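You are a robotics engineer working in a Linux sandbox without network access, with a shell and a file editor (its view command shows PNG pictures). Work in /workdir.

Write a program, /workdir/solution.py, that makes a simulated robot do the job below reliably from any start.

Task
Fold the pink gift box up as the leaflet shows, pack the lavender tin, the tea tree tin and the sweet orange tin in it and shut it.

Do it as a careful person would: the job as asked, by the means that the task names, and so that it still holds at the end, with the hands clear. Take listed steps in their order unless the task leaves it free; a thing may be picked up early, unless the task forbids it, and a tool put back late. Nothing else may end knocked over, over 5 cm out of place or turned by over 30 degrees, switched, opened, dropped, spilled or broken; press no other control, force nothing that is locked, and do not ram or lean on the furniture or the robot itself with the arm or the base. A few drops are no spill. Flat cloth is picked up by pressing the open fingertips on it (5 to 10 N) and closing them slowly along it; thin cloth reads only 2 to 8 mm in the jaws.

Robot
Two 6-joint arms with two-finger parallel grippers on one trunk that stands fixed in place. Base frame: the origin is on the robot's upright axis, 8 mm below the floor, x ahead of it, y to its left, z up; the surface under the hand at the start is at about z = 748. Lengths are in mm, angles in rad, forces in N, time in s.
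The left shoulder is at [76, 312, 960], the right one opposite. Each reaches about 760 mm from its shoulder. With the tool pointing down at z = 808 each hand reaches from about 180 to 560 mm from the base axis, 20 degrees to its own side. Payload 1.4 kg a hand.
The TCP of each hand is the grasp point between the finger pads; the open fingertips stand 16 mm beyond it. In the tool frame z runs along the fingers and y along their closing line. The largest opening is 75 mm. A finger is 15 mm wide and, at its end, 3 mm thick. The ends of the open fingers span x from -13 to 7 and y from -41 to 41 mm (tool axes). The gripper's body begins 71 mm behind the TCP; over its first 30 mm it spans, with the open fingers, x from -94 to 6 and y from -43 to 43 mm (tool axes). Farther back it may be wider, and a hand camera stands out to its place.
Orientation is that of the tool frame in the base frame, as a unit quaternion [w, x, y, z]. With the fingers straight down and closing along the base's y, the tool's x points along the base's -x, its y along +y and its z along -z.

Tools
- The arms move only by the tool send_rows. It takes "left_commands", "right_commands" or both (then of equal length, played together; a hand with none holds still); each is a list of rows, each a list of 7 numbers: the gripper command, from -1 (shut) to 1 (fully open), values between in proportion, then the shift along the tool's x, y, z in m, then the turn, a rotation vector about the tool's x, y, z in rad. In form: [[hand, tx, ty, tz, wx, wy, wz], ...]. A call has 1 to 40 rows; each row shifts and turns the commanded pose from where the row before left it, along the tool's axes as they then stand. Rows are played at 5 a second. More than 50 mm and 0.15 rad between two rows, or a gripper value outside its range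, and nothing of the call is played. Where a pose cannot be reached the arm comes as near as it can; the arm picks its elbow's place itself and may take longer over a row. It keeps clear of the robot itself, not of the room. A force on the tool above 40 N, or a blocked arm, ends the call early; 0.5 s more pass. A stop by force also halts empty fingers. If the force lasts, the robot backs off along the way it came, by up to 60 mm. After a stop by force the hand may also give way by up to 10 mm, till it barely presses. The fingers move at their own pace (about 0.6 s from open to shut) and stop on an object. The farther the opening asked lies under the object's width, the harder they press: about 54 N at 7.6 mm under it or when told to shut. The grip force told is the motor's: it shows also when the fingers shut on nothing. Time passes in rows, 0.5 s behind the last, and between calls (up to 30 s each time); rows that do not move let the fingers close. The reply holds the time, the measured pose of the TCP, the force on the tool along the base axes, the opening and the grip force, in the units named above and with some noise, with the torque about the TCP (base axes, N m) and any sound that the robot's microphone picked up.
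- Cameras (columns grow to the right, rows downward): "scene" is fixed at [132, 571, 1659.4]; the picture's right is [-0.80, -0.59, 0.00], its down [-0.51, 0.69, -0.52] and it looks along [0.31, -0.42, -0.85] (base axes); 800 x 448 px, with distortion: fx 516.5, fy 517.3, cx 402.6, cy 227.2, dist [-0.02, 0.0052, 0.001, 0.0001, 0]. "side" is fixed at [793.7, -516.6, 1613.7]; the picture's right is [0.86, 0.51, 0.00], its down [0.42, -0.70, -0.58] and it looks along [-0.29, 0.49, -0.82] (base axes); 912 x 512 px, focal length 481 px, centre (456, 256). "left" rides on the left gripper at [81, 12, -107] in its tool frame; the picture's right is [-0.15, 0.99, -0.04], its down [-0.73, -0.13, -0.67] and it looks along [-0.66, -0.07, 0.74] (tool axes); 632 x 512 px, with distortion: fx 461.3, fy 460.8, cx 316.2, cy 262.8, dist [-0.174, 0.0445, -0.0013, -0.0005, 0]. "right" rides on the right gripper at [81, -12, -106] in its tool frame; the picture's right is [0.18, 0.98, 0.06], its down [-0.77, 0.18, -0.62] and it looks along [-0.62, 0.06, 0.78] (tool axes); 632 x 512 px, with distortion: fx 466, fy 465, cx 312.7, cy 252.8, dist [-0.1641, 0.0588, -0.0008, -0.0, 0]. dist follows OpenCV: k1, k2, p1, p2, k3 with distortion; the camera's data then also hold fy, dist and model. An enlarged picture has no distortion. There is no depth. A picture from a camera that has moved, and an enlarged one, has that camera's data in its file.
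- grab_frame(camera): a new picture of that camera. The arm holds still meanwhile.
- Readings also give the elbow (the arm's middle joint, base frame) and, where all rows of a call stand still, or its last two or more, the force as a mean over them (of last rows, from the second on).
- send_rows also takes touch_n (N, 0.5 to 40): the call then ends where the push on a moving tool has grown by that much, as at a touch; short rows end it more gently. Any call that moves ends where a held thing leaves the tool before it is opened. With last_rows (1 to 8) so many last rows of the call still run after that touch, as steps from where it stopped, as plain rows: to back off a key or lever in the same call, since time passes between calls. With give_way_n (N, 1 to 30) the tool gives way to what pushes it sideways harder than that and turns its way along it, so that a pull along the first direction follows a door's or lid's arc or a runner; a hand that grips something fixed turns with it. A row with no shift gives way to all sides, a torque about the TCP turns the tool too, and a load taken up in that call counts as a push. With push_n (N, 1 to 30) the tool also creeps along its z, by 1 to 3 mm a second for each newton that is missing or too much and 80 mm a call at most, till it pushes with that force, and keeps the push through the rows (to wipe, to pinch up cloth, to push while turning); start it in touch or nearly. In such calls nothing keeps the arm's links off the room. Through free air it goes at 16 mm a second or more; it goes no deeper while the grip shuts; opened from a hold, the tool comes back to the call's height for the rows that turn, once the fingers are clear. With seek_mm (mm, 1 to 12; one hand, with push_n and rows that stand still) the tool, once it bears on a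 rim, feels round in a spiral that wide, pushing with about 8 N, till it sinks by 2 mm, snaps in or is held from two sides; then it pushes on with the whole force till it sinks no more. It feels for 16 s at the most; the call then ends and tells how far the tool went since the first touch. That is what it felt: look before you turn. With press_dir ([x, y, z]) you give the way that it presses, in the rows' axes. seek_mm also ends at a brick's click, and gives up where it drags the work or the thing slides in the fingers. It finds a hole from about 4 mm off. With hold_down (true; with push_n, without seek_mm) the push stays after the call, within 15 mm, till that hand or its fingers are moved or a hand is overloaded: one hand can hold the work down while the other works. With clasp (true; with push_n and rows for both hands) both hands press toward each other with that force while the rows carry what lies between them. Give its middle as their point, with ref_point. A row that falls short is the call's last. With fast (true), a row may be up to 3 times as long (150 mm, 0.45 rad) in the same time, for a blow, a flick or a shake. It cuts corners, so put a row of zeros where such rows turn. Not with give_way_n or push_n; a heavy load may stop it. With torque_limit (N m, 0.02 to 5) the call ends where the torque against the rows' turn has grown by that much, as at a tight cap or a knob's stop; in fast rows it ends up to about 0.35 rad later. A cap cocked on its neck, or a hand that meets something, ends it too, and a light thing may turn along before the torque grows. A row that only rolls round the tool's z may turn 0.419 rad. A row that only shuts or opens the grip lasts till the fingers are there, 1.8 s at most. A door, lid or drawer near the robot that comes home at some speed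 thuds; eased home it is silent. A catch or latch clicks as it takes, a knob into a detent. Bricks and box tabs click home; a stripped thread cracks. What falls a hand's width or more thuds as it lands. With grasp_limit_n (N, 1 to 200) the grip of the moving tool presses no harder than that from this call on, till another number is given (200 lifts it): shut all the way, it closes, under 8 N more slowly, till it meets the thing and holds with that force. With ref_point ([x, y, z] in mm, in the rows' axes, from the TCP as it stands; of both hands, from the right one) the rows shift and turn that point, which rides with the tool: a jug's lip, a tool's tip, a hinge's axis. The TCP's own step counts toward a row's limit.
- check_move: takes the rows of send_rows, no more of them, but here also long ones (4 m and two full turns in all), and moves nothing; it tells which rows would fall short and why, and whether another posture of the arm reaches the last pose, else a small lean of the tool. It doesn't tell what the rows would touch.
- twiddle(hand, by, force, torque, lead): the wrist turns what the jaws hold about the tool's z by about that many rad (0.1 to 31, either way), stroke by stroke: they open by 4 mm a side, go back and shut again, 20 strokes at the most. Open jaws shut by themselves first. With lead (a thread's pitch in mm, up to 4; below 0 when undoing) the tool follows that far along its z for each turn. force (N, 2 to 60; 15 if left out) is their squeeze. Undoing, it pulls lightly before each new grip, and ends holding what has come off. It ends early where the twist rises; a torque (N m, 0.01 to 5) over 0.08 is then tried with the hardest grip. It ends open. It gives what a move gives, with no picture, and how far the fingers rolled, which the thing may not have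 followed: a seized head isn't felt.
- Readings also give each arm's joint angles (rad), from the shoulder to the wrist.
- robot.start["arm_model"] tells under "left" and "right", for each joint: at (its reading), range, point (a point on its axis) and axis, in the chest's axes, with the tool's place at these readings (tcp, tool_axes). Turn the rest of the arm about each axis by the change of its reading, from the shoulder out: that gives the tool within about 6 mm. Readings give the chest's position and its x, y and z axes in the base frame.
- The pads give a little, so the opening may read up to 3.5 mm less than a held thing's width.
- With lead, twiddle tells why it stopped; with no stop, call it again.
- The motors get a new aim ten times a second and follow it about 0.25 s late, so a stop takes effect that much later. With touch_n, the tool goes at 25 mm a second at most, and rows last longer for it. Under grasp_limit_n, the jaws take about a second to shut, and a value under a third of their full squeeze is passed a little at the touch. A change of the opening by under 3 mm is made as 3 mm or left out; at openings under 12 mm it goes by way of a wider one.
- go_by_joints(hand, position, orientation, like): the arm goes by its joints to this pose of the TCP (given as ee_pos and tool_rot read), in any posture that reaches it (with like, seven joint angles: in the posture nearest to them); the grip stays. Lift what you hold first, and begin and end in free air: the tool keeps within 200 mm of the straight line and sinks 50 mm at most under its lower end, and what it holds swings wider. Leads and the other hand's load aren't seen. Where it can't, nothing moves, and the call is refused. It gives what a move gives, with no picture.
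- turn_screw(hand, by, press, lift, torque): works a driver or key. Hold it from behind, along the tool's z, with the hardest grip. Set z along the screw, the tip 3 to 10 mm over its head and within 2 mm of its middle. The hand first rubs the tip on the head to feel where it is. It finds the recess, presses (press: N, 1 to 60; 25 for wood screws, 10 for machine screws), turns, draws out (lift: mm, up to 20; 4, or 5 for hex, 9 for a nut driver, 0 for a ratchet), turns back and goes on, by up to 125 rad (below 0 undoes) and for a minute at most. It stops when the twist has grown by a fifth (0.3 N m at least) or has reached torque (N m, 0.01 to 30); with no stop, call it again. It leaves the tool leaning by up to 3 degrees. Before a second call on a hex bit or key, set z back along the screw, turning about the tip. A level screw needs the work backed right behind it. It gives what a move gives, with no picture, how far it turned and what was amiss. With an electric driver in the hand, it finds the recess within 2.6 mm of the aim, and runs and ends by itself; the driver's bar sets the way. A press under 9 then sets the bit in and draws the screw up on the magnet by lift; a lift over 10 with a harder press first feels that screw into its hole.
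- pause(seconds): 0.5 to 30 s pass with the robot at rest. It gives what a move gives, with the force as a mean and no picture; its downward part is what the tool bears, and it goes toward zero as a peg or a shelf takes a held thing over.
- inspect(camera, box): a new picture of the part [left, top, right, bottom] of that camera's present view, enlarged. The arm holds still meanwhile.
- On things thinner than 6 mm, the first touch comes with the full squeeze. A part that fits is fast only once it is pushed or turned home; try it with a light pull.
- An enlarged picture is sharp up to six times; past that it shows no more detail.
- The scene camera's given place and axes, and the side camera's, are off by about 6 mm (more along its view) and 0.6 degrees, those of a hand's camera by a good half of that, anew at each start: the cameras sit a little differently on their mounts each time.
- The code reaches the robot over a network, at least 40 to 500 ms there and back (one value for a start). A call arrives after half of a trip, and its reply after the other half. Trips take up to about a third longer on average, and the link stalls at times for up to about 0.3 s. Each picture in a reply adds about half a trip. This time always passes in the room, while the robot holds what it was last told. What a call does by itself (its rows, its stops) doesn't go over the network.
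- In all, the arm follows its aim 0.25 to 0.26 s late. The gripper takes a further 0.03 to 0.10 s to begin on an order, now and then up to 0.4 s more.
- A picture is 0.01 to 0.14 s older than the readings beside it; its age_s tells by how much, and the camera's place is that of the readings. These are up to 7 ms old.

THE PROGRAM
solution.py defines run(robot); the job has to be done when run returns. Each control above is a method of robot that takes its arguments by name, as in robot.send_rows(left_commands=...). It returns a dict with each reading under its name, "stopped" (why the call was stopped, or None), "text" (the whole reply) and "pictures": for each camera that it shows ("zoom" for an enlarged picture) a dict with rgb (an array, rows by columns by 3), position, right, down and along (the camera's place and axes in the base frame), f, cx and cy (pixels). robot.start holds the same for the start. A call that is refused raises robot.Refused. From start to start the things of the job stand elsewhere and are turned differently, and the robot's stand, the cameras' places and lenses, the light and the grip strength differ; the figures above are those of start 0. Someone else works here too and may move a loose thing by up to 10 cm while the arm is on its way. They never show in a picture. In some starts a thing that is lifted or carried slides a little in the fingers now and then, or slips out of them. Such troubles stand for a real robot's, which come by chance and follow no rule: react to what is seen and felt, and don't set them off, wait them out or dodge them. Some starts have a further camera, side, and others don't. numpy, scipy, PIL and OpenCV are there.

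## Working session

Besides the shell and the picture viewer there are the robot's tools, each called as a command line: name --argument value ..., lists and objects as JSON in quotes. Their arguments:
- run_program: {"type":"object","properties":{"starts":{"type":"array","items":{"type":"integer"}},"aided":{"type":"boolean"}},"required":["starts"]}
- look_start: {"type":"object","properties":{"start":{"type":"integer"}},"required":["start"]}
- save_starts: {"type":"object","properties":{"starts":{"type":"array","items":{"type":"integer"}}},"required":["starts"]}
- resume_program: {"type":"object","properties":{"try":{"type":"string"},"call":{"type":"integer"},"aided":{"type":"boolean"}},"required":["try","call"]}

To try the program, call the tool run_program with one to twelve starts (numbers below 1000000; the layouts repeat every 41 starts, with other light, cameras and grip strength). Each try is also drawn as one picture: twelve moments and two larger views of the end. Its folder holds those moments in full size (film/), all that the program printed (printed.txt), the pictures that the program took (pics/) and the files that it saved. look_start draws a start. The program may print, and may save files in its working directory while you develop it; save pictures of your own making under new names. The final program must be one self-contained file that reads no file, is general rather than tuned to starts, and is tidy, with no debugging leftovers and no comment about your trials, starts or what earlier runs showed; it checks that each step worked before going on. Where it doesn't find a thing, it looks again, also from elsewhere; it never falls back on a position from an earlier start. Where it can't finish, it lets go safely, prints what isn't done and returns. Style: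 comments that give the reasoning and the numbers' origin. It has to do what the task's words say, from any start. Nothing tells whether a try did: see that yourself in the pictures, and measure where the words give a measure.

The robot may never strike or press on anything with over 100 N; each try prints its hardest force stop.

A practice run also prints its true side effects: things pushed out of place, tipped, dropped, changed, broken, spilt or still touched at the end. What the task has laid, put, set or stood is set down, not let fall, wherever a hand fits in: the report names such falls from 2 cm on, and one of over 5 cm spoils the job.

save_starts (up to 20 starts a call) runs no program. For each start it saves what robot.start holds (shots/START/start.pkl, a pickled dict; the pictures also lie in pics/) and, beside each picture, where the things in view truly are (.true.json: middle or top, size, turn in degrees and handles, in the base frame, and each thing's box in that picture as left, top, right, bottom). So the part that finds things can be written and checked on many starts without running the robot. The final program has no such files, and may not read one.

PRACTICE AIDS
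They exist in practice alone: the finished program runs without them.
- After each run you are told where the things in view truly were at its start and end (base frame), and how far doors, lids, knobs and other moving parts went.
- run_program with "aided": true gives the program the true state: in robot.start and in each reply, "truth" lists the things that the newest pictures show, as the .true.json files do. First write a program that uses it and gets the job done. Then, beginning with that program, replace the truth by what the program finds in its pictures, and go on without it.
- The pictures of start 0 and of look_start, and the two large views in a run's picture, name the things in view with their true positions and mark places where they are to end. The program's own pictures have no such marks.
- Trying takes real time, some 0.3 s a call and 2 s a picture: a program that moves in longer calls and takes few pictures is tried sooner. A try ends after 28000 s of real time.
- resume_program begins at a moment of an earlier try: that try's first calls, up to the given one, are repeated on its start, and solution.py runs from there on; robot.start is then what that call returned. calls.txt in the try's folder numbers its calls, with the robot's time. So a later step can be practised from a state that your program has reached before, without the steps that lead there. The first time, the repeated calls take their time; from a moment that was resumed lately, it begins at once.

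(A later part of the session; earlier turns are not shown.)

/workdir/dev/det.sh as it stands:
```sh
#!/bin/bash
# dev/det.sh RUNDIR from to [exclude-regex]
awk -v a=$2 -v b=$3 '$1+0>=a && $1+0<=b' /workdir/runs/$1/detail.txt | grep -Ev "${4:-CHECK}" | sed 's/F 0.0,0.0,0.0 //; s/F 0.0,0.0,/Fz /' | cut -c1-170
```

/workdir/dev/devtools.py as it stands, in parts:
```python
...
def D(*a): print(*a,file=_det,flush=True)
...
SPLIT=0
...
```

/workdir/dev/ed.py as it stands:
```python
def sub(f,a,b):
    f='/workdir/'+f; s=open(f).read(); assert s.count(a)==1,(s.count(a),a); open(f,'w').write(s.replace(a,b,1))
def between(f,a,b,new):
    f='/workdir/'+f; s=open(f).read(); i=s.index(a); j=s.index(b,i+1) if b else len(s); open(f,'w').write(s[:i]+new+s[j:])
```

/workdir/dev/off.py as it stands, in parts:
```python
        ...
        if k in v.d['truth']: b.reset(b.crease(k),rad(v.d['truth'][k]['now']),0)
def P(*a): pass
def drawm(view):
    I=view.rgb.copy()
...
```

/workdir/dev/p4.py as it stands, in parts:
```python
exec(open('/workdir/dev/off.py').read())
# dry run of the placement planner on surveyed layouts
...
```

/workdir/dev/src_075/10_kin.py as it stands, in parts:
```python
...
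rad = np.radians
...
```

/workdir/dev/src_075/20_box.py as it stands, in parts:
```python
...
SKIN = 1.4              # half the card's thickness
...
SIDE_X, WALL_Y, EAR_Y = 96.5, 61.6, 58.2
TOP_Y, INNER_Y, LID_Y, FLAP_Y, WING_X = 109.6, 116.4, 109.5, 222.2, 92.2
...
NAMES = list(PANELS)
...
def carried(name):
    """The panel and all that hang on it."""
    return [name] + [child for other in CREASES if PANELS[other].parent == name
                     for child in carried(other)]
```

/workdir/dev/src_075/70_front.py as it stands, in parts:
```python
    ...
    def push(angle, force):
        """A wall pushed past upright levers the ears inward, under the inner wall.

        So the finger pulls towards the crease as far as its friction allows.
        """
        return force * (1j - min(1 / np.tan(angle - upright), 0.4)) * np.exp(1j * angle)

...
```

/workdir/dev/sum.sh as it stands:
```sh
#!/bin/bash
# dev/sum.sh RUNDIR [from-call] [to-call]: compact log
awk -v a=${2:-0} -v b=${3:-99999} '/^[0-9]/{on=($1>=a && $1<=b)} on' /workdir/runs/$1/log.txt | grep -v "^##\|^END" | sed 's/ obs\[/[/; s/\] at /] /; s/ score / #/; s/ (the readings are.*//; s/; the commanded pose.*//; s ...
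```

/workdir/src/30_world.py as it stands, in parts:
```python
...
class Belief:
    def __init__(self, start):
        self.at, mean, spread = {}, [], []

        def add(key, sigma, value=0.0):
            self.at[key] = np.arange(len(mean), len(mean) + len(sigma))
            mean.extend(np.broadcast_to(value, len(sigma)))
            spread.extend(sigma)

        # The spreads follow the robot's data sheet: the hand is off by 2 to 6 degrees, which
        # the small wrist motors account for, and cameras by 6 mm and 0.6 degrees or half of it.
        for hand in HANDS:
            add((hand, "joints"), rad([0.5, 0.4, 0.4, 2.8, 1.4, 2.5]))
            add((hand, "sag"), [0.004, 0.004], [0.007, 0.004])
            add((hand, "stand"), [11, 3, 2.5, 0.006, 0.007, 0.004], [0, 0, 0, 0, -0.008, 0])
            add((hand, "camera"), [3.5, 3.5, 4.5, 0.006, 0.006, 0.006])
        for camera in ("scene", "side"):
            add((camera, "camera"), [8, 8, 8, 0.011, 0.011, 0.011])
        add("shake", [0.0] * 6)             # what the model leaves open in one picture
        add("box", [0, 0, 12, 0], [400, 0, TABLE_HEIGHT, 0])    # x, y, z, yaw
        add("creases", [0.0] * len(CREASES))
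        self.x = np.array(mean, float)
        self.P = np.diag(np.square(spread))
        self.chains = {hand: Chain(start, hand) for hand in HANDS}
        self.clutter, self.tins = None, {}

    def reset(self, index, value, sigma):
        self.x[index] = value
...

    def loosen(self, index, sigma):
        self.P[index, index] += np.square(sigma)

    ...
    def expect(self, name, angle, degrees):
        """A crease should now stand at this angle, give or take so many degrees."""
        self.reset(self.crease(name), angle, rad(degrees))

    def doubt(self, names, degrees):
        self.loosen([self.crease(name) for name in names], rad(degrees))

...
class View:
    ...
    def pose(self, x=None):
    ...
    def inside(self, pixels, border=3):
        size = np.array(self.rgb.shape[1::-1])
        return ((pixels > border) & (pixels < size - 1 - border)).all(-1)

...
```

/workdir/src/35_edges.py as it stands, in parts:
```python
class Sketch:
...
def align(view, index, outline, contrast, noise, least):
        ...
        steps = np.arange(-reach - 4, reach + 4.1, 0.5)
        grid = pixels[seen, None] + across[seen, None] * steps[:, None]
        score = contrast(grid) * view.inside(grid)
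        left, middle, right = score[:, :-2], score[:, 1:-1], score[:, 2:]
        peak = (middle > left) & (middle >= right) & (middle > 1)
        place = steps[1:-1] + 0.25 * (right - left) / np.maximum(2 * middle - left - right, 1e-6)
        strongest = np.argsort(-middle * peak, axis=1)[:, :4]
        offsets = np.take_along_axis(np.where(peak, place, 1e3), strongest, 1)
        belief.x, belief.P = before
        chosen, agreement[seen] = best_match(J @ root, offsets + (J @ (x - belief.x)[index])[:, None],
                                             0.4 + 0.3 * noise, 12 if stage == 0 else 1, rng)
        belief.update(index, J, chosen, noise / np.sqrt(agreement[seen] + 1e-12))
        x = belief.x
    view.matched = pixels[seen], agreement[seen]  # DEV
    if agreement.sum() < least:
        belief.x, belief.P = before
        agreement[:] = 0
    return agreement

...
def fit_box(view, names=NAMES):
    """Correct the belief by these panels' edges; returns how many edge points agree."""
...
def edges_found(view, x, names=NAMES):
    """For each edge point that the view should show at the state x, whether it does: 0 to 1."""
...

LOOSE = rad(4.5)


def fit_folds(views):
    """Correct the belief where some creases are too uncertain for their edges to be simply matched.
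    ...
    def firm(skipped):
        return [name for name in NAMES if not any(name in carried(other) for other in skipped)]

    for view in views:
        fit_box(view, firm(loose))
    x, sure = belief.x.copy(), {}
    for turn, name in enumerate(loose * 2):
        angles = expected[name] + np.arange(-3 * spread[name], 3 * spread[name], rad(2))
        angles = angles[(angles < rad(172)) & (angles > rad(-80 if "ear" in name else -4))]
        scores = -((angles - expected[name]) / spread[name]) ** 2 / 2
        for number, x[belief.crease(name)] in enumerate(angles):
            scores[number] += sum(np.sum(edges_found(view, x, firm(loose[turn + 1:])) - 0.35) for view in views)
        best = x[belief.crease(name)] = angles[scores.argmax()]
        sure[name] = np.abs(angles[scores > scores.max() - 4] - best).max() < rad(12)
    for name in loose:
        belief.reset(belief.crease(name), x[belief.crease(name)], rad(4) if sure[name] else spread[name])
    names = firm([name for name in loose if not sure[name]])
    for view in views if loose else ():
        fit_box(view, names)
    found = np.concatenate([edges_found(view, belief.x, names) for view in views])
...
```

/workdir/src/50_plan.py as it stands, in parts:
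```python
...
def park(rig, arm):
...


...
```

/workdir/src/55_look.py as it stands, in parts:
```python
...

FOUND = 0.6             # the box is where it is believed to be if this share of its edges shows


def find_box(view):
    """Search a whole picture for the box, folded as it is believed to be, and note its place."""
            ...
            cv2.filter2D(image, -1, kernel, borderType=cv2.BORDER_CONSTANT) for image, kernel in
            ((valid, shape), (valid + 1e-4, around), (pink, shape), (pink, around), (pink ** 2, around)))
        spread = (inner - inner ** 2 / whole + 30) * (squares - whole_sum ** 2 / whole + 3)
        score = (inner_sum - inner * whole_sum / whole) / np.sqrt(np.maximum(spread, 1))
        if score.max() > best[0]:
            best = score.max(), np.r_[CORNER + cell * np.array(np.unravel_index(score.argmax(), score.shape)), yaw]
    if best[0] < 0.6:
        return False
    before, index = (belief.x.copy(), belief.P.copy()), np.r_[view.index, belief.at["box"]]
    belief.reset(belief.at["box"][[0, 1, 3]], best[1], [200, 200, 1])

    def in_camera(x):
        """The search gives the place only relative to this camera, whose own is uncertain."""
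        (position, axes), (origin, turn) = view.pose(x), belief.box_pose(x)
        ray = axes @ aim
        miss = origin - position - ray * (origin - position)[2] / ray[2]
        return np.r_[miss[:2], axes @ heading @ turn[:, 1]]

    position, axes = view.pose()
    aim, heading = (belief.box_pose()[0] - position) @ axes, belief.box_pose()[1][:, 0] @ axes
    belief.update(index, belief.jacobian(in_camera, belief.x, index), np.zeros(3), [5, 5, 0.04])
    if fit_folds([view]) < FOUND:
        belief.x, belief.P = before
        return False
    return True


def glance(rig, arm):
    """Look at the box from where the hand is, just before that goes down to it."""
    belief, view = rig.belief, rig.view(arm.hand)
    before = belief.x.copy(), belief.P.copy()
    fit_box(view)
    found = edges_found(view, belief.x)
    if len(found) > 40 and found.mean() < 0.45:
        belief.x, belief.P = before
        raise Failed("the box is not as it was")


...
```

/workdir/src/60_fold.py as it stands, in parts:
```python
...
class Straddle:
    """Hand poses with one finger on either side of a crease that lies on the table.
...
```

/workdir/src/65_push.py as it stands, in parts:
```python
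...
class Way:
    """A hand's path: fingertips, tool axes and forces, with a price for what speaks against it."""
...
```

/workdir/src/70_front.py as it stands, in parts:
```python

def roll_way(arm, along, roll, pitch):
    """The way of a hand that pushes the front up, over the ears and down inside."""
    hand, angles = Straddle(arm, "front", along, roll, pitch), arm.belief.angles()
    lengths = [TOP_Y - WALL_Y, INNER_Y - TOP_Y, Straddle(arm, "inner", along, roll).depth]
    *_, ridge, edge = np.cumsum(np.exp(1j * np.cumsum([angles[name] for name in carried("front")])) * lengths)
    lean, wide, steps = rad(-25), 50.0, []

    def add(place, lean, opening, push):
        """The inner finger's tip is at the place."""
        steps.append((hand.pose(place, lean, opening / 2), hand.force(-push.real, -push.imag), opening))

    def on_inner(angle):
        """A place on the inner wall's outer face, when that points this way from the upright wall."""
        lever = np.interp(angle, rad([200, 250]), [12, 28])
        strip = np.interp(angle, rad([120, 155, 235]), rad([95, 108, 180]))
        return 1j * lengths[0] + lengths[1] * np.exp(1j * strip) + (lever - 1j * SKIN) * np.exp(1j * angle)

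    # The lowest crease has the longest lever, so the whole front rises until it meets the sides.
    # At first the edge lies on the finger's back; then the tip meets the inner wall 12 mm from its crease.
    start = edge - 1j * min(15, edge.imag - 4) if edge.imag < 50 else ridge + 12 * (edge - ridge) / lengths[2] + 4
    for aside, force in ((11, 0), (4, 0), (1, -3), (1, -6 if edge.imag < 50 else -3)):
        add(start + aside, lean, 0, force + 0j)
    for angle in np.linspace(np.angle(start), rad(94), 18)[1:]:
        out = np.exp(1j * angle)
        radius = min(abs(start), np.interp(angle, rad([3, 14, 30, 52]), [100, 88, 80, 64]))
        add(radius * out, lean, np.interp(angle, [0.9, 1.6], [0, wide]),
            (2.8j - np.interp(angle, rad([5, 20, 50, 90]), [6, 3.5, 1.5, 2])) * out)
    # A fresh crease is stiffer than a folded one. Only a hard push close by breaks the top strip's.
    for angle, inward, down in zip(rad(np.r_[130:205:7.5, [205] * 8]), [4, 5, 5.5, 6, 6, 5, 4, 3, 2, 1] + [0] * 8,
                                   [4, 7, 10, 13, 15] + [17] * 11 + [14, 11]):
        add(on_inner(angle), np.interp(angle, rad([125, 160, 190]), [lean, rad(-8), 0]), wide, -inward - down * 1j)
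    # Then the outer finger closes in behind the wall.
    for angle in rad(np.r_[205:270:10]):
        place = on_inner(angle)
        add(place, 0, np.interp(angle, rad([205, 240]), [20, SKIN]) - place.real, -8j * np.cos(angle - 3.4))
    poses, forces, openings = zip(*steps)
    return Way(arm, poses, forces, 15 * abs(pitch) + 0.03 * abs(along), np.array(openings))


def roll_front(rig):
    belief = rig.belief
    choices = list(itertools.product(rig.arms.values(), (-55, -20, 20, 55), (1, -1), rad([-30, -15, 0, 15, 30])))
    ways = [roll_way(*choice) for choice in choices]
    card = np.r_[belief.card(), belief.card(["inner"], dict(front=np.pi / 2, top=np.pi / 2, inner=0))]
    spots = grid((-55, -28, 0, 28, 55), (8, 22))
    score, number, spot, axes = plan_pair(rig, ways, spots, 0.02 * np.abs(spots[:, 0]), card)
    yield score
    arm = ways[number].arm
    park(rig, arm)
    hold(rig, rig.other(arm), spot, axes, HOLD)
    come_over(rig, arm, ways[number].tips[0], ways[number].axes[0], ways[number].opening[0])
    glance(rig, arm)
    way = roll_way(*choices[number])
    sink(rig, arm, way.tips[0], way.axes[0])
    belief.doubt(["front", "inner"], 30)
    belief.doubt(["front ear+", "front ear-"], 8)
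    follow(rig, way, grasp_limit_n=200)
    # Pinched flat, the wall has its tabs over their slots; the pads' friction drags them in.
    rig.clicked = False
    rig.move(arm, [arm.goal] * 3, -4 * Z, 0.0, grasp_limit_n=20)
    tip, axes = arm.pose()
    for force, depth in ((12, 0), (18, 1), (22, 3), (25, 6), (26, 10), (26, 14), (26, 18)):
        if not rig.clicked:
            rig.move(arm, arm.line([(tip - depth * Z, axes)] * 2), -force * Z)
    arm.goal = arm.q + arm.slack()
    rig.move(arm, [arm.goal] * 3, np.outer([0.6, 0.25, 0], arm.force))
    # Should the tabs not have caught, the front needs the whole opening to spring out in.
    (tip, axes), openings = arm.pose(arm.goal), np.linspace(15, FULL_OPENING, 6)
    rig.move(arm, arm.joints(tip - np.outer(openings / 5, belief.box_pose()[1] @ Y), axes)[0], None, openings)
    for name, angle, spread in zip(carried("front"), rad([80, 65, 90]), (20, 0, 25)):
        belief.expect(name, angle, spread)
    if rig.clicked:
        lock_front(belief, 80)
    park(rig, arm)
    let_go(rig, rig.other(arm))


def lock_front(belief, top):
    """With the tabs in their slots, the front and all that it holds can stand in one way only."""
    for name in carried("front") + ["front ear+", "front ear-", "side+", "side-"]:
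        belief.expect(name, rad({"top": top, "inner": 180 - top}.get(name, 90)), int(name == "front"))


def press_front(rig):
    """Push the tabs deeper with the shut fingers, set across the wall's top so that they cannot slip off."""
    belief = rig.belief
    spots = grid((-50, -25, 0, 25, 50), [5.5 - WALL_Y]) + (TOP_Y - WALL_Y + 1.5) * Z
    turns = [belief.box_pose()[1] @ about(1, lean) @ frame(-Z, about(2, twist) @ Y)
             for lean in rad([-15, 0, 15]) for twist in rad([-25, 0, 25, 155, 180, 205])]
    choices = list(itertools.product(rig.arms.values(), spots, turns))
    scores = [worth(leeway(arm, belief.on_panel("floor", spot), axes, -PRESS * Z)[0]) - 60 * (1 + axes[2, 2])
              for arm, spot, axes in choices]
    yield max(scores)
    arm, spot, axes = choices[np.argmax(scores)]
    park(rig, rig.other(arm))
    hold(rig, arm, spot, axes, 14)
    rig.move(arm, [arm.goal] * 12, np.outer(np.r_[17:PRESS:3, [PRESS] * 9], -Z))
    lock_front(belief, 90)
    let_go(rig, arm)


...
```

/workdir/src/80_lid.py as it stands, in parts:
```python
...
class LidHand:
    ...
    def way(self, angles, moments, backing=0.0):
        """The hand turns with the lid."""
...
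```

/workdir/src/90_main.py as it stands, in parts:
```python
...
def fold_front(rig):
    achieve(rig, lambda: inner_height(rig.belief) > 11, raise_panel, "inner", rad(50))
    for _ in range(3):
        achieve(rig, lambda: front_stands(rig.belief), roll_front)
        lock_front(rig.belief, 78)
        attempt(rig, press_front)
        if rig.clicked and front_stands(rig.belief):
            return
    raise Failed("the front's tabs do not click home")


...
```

```bash
cd /workdir
python3 - <<'EOF'
import sys; sys.path.insert(0,'dev')
from ed import *
between('src/70_front.py','def roll_way','def roll_front','''def roll_way(arm, along, roll, pitch):
    """The way of a hand that pushes the front up, over the ears and down inside."""
    hand, angles = Straddle(arm, "front", along, roll, pitch), arm.belief.angles()
    wall, top, inner = TOP_Y - WALL_Y, INNER_Y - TOP_Y, Straddle(arm, "inner", along, roll).depth
    edge = np.exp(1j * np.cumsum([angles[name] for name in carried("front")])) @ [wall, top, inner]
    lean, upright, steps = rad(-25), rad(89), []

    def add(place, lean, opening, push):
        """The inner finger's tip is at the place."""
        steps.append((hand.pose(place, lean, opening / 2), hand.force(-push.real, -push.imag), opening))

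    def under(edge):
        """Where the fingertip is when the edge lies on the finger's back."""
        reach = min(15, edge.imag - 4)
        return edge + (3.1 + 0.175 * reach - 1j * reach) * np.exp(1j * lean)

    def on_inner(angle, lever, front=upright):
        """A place on the inner wall's outer face, when that points this way."""
        strip = front + np.interp(angle - front, rad([30, 75, 150]), rad([8, 20, 90]))
        return wall * np.exp(1j * front) + top * np.exp(1j * strip) + (lever - 1j * SKIN) * np.exp(1j * angle)

    if angles["front"] < rad(25):
        # The lowest crease has the longest lever, so the whole front rises until it meets the sides.
        for aside, force in ((10, 0), (3, 0), (0, -3), (0, -6)):
            add(under(edge) + aside, lean, 0, force + 0j)
        for angle in np.linspace(np.angle(edge), rad(100), 17)[1:]:
            out = np.exp(1j * angle)
            add(under(np.interp(angle, [min(np.angle(edge), 0.9), 1], [abs(edge), min(abs(edge), inner + 49)]) * out),
                lean, np.interp(angle, [1, 1.7], [0, 55]), (2.5j - np.clip(3 / np.tan(angle + 0.2), 1, 6)) * out)
        for angle in rad([135, 145, 155]):
            add(on_inner(angle, 30), lean, 55, -3 - 5j)
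    else:
        # It has been rolled over before and sprung back: the outer finger brings the wall upright.
        for aside, front in [(10 + 6j, angles["front"])] + [(0, a) for a in np.linspace(angles["front"], upright, 10)]:
            place = on_inner(front + angles["top"] + angles["inner"], 30, front)
            ridge = (wall - 3j) * np.exp(1j * front) - place
            back = np.clip(np.angle(ridge) - 0.35, rad(-45), 0)
            add(place + aside, back, max((ridge / np.exp(1j * back)).real, 0), 0j if aside else -4 - 1j)
    # A fresh crease is stiffer than a folded one, so the top strip's gives only to a hard push close by.
    # With the outer finger behind the wall, closing the jaws draws the inner one there.
    for opening, down in zip([42, 35, 29, 24, 20, 17] + [16] * 9, [6, 7, 8.5, 10.5, 13, 15, 17] + [18] * 8):
        add(58j - (opening - 2) * np.cos(lean), rad(-30), opening, -4.5 - down * 1j)
    for share in np.linspace(0, 1, 9)[1:]:
        add(58j - 14 - 30j * share, rad(-30) * (1 - share), 16, -4.5 - 18j + share * (2.5 + 14j))
    poses, forces, openings = zip(*steps)
    return Way(arm, poses, forces, 15 * abs(pitch) + 0.03 * abs(along), np.array(openings))


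def caught(top):
    """With the tabs in their slots, the front and all that it holds can stand in one way only."""
    return {name: ({"top": top, "inner": 180 - top}.get(name, 90), int(name == "front"))
            for name in carried("front") + ["front ear+", "front ear-", "side+", "side-"]}


SPRUNG = {"front": (48, 8), "top": (30, 0), "inner": (55, 18)}


''')
between('src/70_front.py','''    for name, angle, spread in zip(carried("front")''','''    park(rig, arm)
    let_go''','')
between('src/70_front.py','def lock_front','def press_front','')
sub('src/70_front.py','''    belief.doubt(["front", "inner"], 30)
    belief.doubt(["front ear+", "front ear-"], 8)
''','''    belief.doubt(["front ear+", "front ear-", "side+", "side-"], 3)
    belief.outcomes = [caught(77), SPRUNG, {"inner": (30, 15)}]
''')
sub('src/70_front.py','''    lock_front(belief, 90)
''','''    belief.outcomes = [caught(90), SPRUNG]
''')
sub('src/90_main.py','''        lock_front(rig.belief, 78)
''','')
sub('src/30_world.py','''        self.clutter, self.tins = None, {}
''','''        self.clutter, self.tins = None, {}
        self.outcomes = []      # ways that the last step may have ended: {crease: (degrees, give or take)}
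''')
sub('src/30_world.py','''    def loosen(self''','''    def snapshot(self):
        return self.x.copy(), self.P.copy()

    def restore(self, snapshot):
        self.x, self.P = (part.copy() for part in snapshot)

    def loosen(self''')
sub('src/35_edges.py','''LOOSE = rad(4.5)
''','''def evidence(views, x, names=NAMES):
    """Edges that show speak for the state x, and those that are missing against it."""
    return sum(np.sum(edges_found(view, x, names) - 0.35) for view in views)


LOOSE = rad(4.5)
FOUND = 0.6             # the box is where it is believed to be if this share of its edges shows
''')
sub('src/35_edges.py','''sum(np.sum(edges_found(view, x, firm(loose[turn + 1:])) - 0.35) for view in views)''','''evidence(views, x, firm(loose[turn + 1:]))''')
open('src/35_edges.py','a').write('''

def recognise(views):
    """Fit each outcome that the last step may have had and keep the best, if that shows well enough."""
    belief, fits = views[0].belief, []
    before = belief.snapshot()
    for outcome in belief.outcomes or [{}]:
        for name, (angle, spread) in outcome.items():
            belief.expect(name, rad(angle), spread)
        if fit_folds(views) > FOUND:
            fits.append((evidence(views, belief.x), belief.snapshot()))
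        belief.restore(before)
    if fits:
        D("evidence", [round(fit[0]) for fit in fits])  # DEV
        belief.restore(max(fits, key=lambda fit: fit[0])[1])
        belief.outcomes = []
    return bool(fits)
''')
sub('src/55_look.py','''FOUND = 0.6             # the box is where it is believed to be if this share of its edges shows


''','''''')
sub('src/55_look.py','(belief.x.copy(), belief.P.copy()), np','belief.snapshot(), np')
sub('src/55_look.py','''    if fit_folds([view]) < FOUND:
        belief.x, belief.P = before
''','''    if not recognise([view]):
        belief.restore(before)
''')
sub('src/55_look.py','''    before = belief.x.copy(), belief.P.copy()
    fit_box(view)''','''    before = belief.snapshot()
    fit_box(view)''')
sub('src/55_look.py','''0.45:
        belief.x, belief.P = before
''','''0.45:
        belief.restore(before)
''')
sub('src/55_look.py','''        before = belief.x.copy(), belief.P.copy()
        if fit_folds(views) < FOUND:
            belief.x, belief.P = before
''','''        if not recognise(views):
''')
sub('src/55_look.py','''            before = belief.x.copy(), belief.P.copy()
            if fit_folds(views[-1:]) < FOUND:
                belief.x, belief.P = before
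''','''            if not recognise(views[-1:]):
''')
sub('dev/off.py','def P(*a): pass','def P(*a): pass\nD=P')
EOF
cat > dev/e31.py <<'EOF'
RESUME='/workdir/runs/078_start2/cp_550.pkl'; SPLIT=3
def experiment(rig):
    fold_front(rig)
EOF
sed -i 's/awk -v a=$2 -v b=$3 .*detail.txt/awk -v a=$2 -v b=$3 '"'"'$1+0>0{on=($1+0>=a \&\& $1+0<=b)} on'"'"' \/workdir\/runs\/$1\/detail.txt/' dev/det.sh; cat dev/det.sh | tail -1; dev/mk.sh e31
```

```text
awk -v a=$2 -v b=$3 '$1+0>0{on=($1+0>=a && $1+0<=b)} on' /workdir/runs/$1/detail.txt | grep -Ev "${4:-CHECK}" | sed 's/F 0.0,0.0,0.0 //; s/F 0.0,0.0,/Fz /' | cut -c1-170
```

resume_program --try "078_start2" --call 550 --aided true

```text
start 2: the program ran to its end; ended at 1158 s after 356 calls; force stops 0; side effects: none; picture: runs/082_start2/film.png
truly, at the start (base frame, mm): pink gift box middle [484.0, -207.0, 747.0], turned 144.0 degrees; lavender tin middle [386.0, 86.0, 759.0], turned 57.0 degrees; pink gift box inside top [483.0, -208.0, 748.0], turned 144.0 degrees; tea tree tin middle [460.0, 128.0, 759.0], turned -132.0 degrees; sweet orange tin middle [509.0, 187.0, 759.0], turned -95.0 degrees; pink gift box right back ear middle [337.0, -204.0, 747.0], turned to 0.0 degrees (shut 90.0, open 0.0); pink gift box right side middle [387.0, -135.0, 747.0], turned to 0.0 degrees (shut 90.0, open 0.0); pink gift box right lid wing middle [296.0, -278.0, 747.0], turned to 0.0 degrees (shut 90.0, open 0.0); pink gift box right front ear middle [439.0, -65.0, 747.0], turned to -0.0 degrees (shut 90.0, open 0.0); pink gift box back wall middle [434.0, -276.0, 747.0], turned to -0.0 degrees (shut 90.0, open 0.0); pink gift box lid middle [386.0, -341.0, 747.0], turned to -0.0 degrees (shut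 90.0, open 0.0); pink gift box front wall middle [535.0, -138.0, 747.0], turned to -0.0 degrees (shut 90.0, open 0.0); pink gift box lid flap middle [341.0, -402.0, 747.0], turned to 0.0 degrees (shut 90.0, open 0.0); pink gift box wall top middle [551.0, -115.0, 747.0], turned to -0.0 degrees (shut 90.0, open 0.0); pink gift box inner wall middle [567.0, -94.0, 747.0], turned to -0.0 degrees (shut 90.0, open 0.0); tin tray middle [441.0, 146.0, 751.0], turned 125.0 degrees
truly, at the end (base frame, mm): pink gift box middle [381.0, -136.0, 747.0], turned 177.0 degrees; lavender tin middle [386.0, 86.0, 759.0], turned 57.0 degrees; pink gift box inside top [381.0, -138.0, 748.0], turned 177.0 degrees; tea tree tin middle [460.0, 128.0, 759.0], turned -132.0 degrees; sweet orange tin middle [509.0, 187.0, 759.0], turned -95.0 degrees; pink gift box right back ear middle [308.0, -193.0, 772.0], turned to 86.8 degrees (shut 90.0, open 0.0); pink gift box right side middle [284.0, -132.0, 771.0], turned to 87.7 degrees (shut 90.0, open 0.0); pink gift box right front ear middle [316.0, -74.0, 772.0], turned to 87.4 degrees (shut 90.0, open 0.0); pink gift box inner wall middle [385.0, -61.0, 805.0], turned to 79.1 degrees (shut 90.0, open 0.0); pink gift box right lid wing middle [264.0, -300.0, 747.0], turned to 0.1 degrees (shut 90.0, open 0.0); pink gift box back wall middle [377.0, -222.0, 747.0], turned to -0.0 degrees (shut 90.0, open 0.0); pink gift box left back ear middle [449.0, -200.0, 772.0], turned to 84.8 degrees (shut 90.0, open 0.0); pink gift box wall top middle [385.0, -44.0, 788.0], turned to 10.3 degrees (shut 90.0, open 0.0); pink gift box lid middle [374.0, -302.0, 747.0], turned to -0.0 degrees (shut 90.0, open 0.0); pink gift box front wall middle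 [385.0, -60.0, 766.0], turned to 51.9 degrees (shut 90.0, open 0.0); pink gift box left side middle [479.0, -141.0, 771.0], turned to 87.7 degrees (shut 90.0, open 0.0)
truly, parts that move: pink gift box right back ear turns from 90 (shut) to 0 (open) degrees: 0 at the start, 0 to 87 on the way, 86.8 at the end; pink gift box right side turns from 90 (shut) to 0 (open) degrees: 0 at the start, 0 to 88.3 on the way, 87.7 at the end; pink gift box right lid wing turns from 90 (shut) to 0 (open) degrees: 0 at the start, 0 to 0.1 on the way, 0.1 at the end; pink gift box right front ear turns from 90 (shut) to 0 (open) degrees: -0 at the start, -0 to 98.1 on the way, 87.4 at the end; pink gift box back wall turns from 90 (shut) to 0 (open) degrees: -0 at the start, -0.3 to 0.6 on the way, -0 at the end; pink gift box lid turns from 90 (shut) to 0 (open) degrees: -0 at the start, -0 to 0.3 on the way, -0 at the end; pink gift box front wall turns from 90 (shut) to 0 (open) degrees: -0 at the start, -0.1 to 90.8 on the way, 51.9 at the end; pink gift box lid flap turns from 90 (shut) to 0 (open) degrees: 0 at the start, 0 to 0 on the way, 0 at the end
trouble: stopped in row 3 (left hand): the held thing left the tool; the commanded pose is now the measured one
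```

```bash
cd /workdir; dev/sum.sh 082_start2; dev/det.sh 082_start2 598 660 "land|let_go|glance"
```

```text
551 CARRY 395,-225,166 #24 [4] 395,-223,166
570 ROLL_FRONT #1  !! 606 row 3 (left hand): the held thing left the tool  !! 614 row 1 (left hand): the held thing left the tool  !! 616 row 5 (left hand): the held thing left the tool  !! 620 row 1 (left hand): the held thing left the tool  !! 622 row 3 (left hand): the held thing left the tool  !! 624 row 4 (left hand): the held thing left the tool  !! 626 row 2 (left hand): the held thing left the tool  !! 628 row 4 (left hand): the held thing left the tool  !! 630 row 3 (left hand): the held thing left the tool  !! 632 row 3 (left hand): the held thing left the tool  !! 634 row 3 (left hand): the held thing left the tool  !! 636 row 4 (left hand): the held thing left the tool  !! 638 row 3 (left hand): the held thing left the tool  !! 640 row 3 (left hand): the held thing left the tool TROUBLE row 3 (left hand): the held thing left the tool [6] 403,-232,167 front=47/51^91 top=30/11^26 inner=61/77^128 fe-=85^94
659 CARRY 385,-135,178 #24 [4] 384,-138,177
680 ROLL_FRONT #15 [4] 384,-138,177 inner=66/79^133 s-=87
755 ROLL_FRONT #14 [4] 384,-138,177 front=51^90
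828 ROLL_FRONT #14 [10] 384,-137,177 EXC Failed('4 tries did not do it') ['fold_front:2332', 'achieve:2299']
598 follow l 28,-102,65 err 1.8,-5.7,-2.4 F -0.0,2.7,-0.2 |8| open 21.8 0.0 front=49 top=14 inner=46 s-=85 fe-=83
600 follow l 27,-80,68 err 1.2,-0.1,0.8 F -0.0,2.5,-1.0 |5| open 44.2 0.1 front=76 top=11 inner=41 s-=84 fe+=88 fe-=87
602 follow l 26,-62,61 err 0.5,2.0,-1.2 F 0.0,3.0,-5.0 |5| open 55.1 0.1 front=91 top=14 inner=46 fe+=90 fe-=91
604 follow l 27,-44,46 err 0.9,-2.4,1.0 F -0.0,4.5,-6.0 |10| open 42.2 1.3 top=26 inner=68 fe+=98 fe-=94
   !! 606 stopped in row 3 (left hand): the held thing left the tool; the commanded pose is now the measured one
608 follow l 25,-49,45 err -1.3,0.9,-3.9 F -0.0,4.5,-10 |9| open 22.4 7.5 box=[393, -227, 747],166,t0 front=87 top=19 inner=106 s-=85 fe+=89 fe-=89
610 follow l 25,-51,43 err -1.3,2.9,-8.0 F -0.0,4.5,-17 |11| open 16.3 5.1 front=90 top=20 inner=126 s-=86 fe+=90 fe-=90
612 follow l 24,-51,44 err -1.9,3.3,-7.3 F -0.0,4.5,-18 |12| open 16.0 4.7 top=21
   !! 614 stopped in row 1 (left hand): the held thing left the tool; the commanded pose is now the measured one
   !! 616 stopped in row 5 (left hand): the held thing left the tool; the commanded pose is now the measured one
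618 follow l 23,-51,44 err -3.2,2.6,-6.7 F -0.0,4.5,-18 |10| open 16.0 4.5 box=[394, -227, 747],166,t0 top=19 inner=128 s-=87
   !! 620 stopped in row 1 (left hand): the held thing left the tool; the commanded pose is now the measured one
   !! 622 stopped in row 3 (left hand): the held thing left the tool; the commanded pose is now the measured one
   !! 624 stopped in row 4 (left hand): the held thing left the tool; the commanded pose is now the measured one
   !! 626 stopped in row 2 (left hand): the held thing left the tool; the commanded pose is now the measured one
   !! 628 stopped in row 4 (left hand): the held thing left the tool; the commanded pose is now the measured one
   !! 630 stopped in row 3 (left hand): the held thing left the tool; the commanded pose is now the measured one
   !! 632 stopped in row 3 (left hand): the held thing left the tool; the commanded pose is now the measured one
   !! 634 stopped in row 3 (left hand): the held thing left the tool; the commanded pose is now the measured one
   !! 636 stopped in row 4 (left hand): the held thing left the tool; the commanded pose is now the measured one
   !! 638 stopped in row 3 (left hand): the held thing left the tool; the commanded pose is now the measured one
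   !! 640 stopped in row 3 (left hand): the held thing left the tool; the commanded pose is now the measured one
640 follow l 14,-52,42 err 1.0,1.2,-0.0 |1| open 16.3 6.2 box=[406, -230, 748],165,t1 front=89 top=16 inner=126 s+=88 s-=88
TROUBLE stopped in row 3 (left hand): the held thing left the tool; the commanded pose is now the measured one 35 ['attempt', 'perform', 'perform', 'spy', 'roll_front', '
642 withdraw l 16,-53,41 err 1.9,-1.3,-1.2 |4| open 16.3 4.6 box=[404, -228, 747],165,t0
644 withdraw l 17,-53,40 err 2.4,-1.4,-1.6 |1| open 36.0 0.6 box=[404, -229, 747],165,t0 front=77 top=14 inner=106 fe+=88 fe-=88
646 rise l 20,-55,103 err 5.8,-3.9,-11 |2| open 36.0 0.1 box=[400, -231, 747],167,t0 front=51 top=11 inner=77 fe+=87 fe-=85
648 withdraw r -7.2,20,2.6 err 0.4,2.0,0.2 |3| box=[399, -232, 747],167,t0
evidence [281, 364, 293]
  658 920s obs[6] at 403,-232,167 e(4,-1,-5,0) front=47/51^91 top=30/11^26 inner=61/77^128 fe-=85^94
CHECKPOINT 659 659
659 CARRY 385,-135,178 score 24
```

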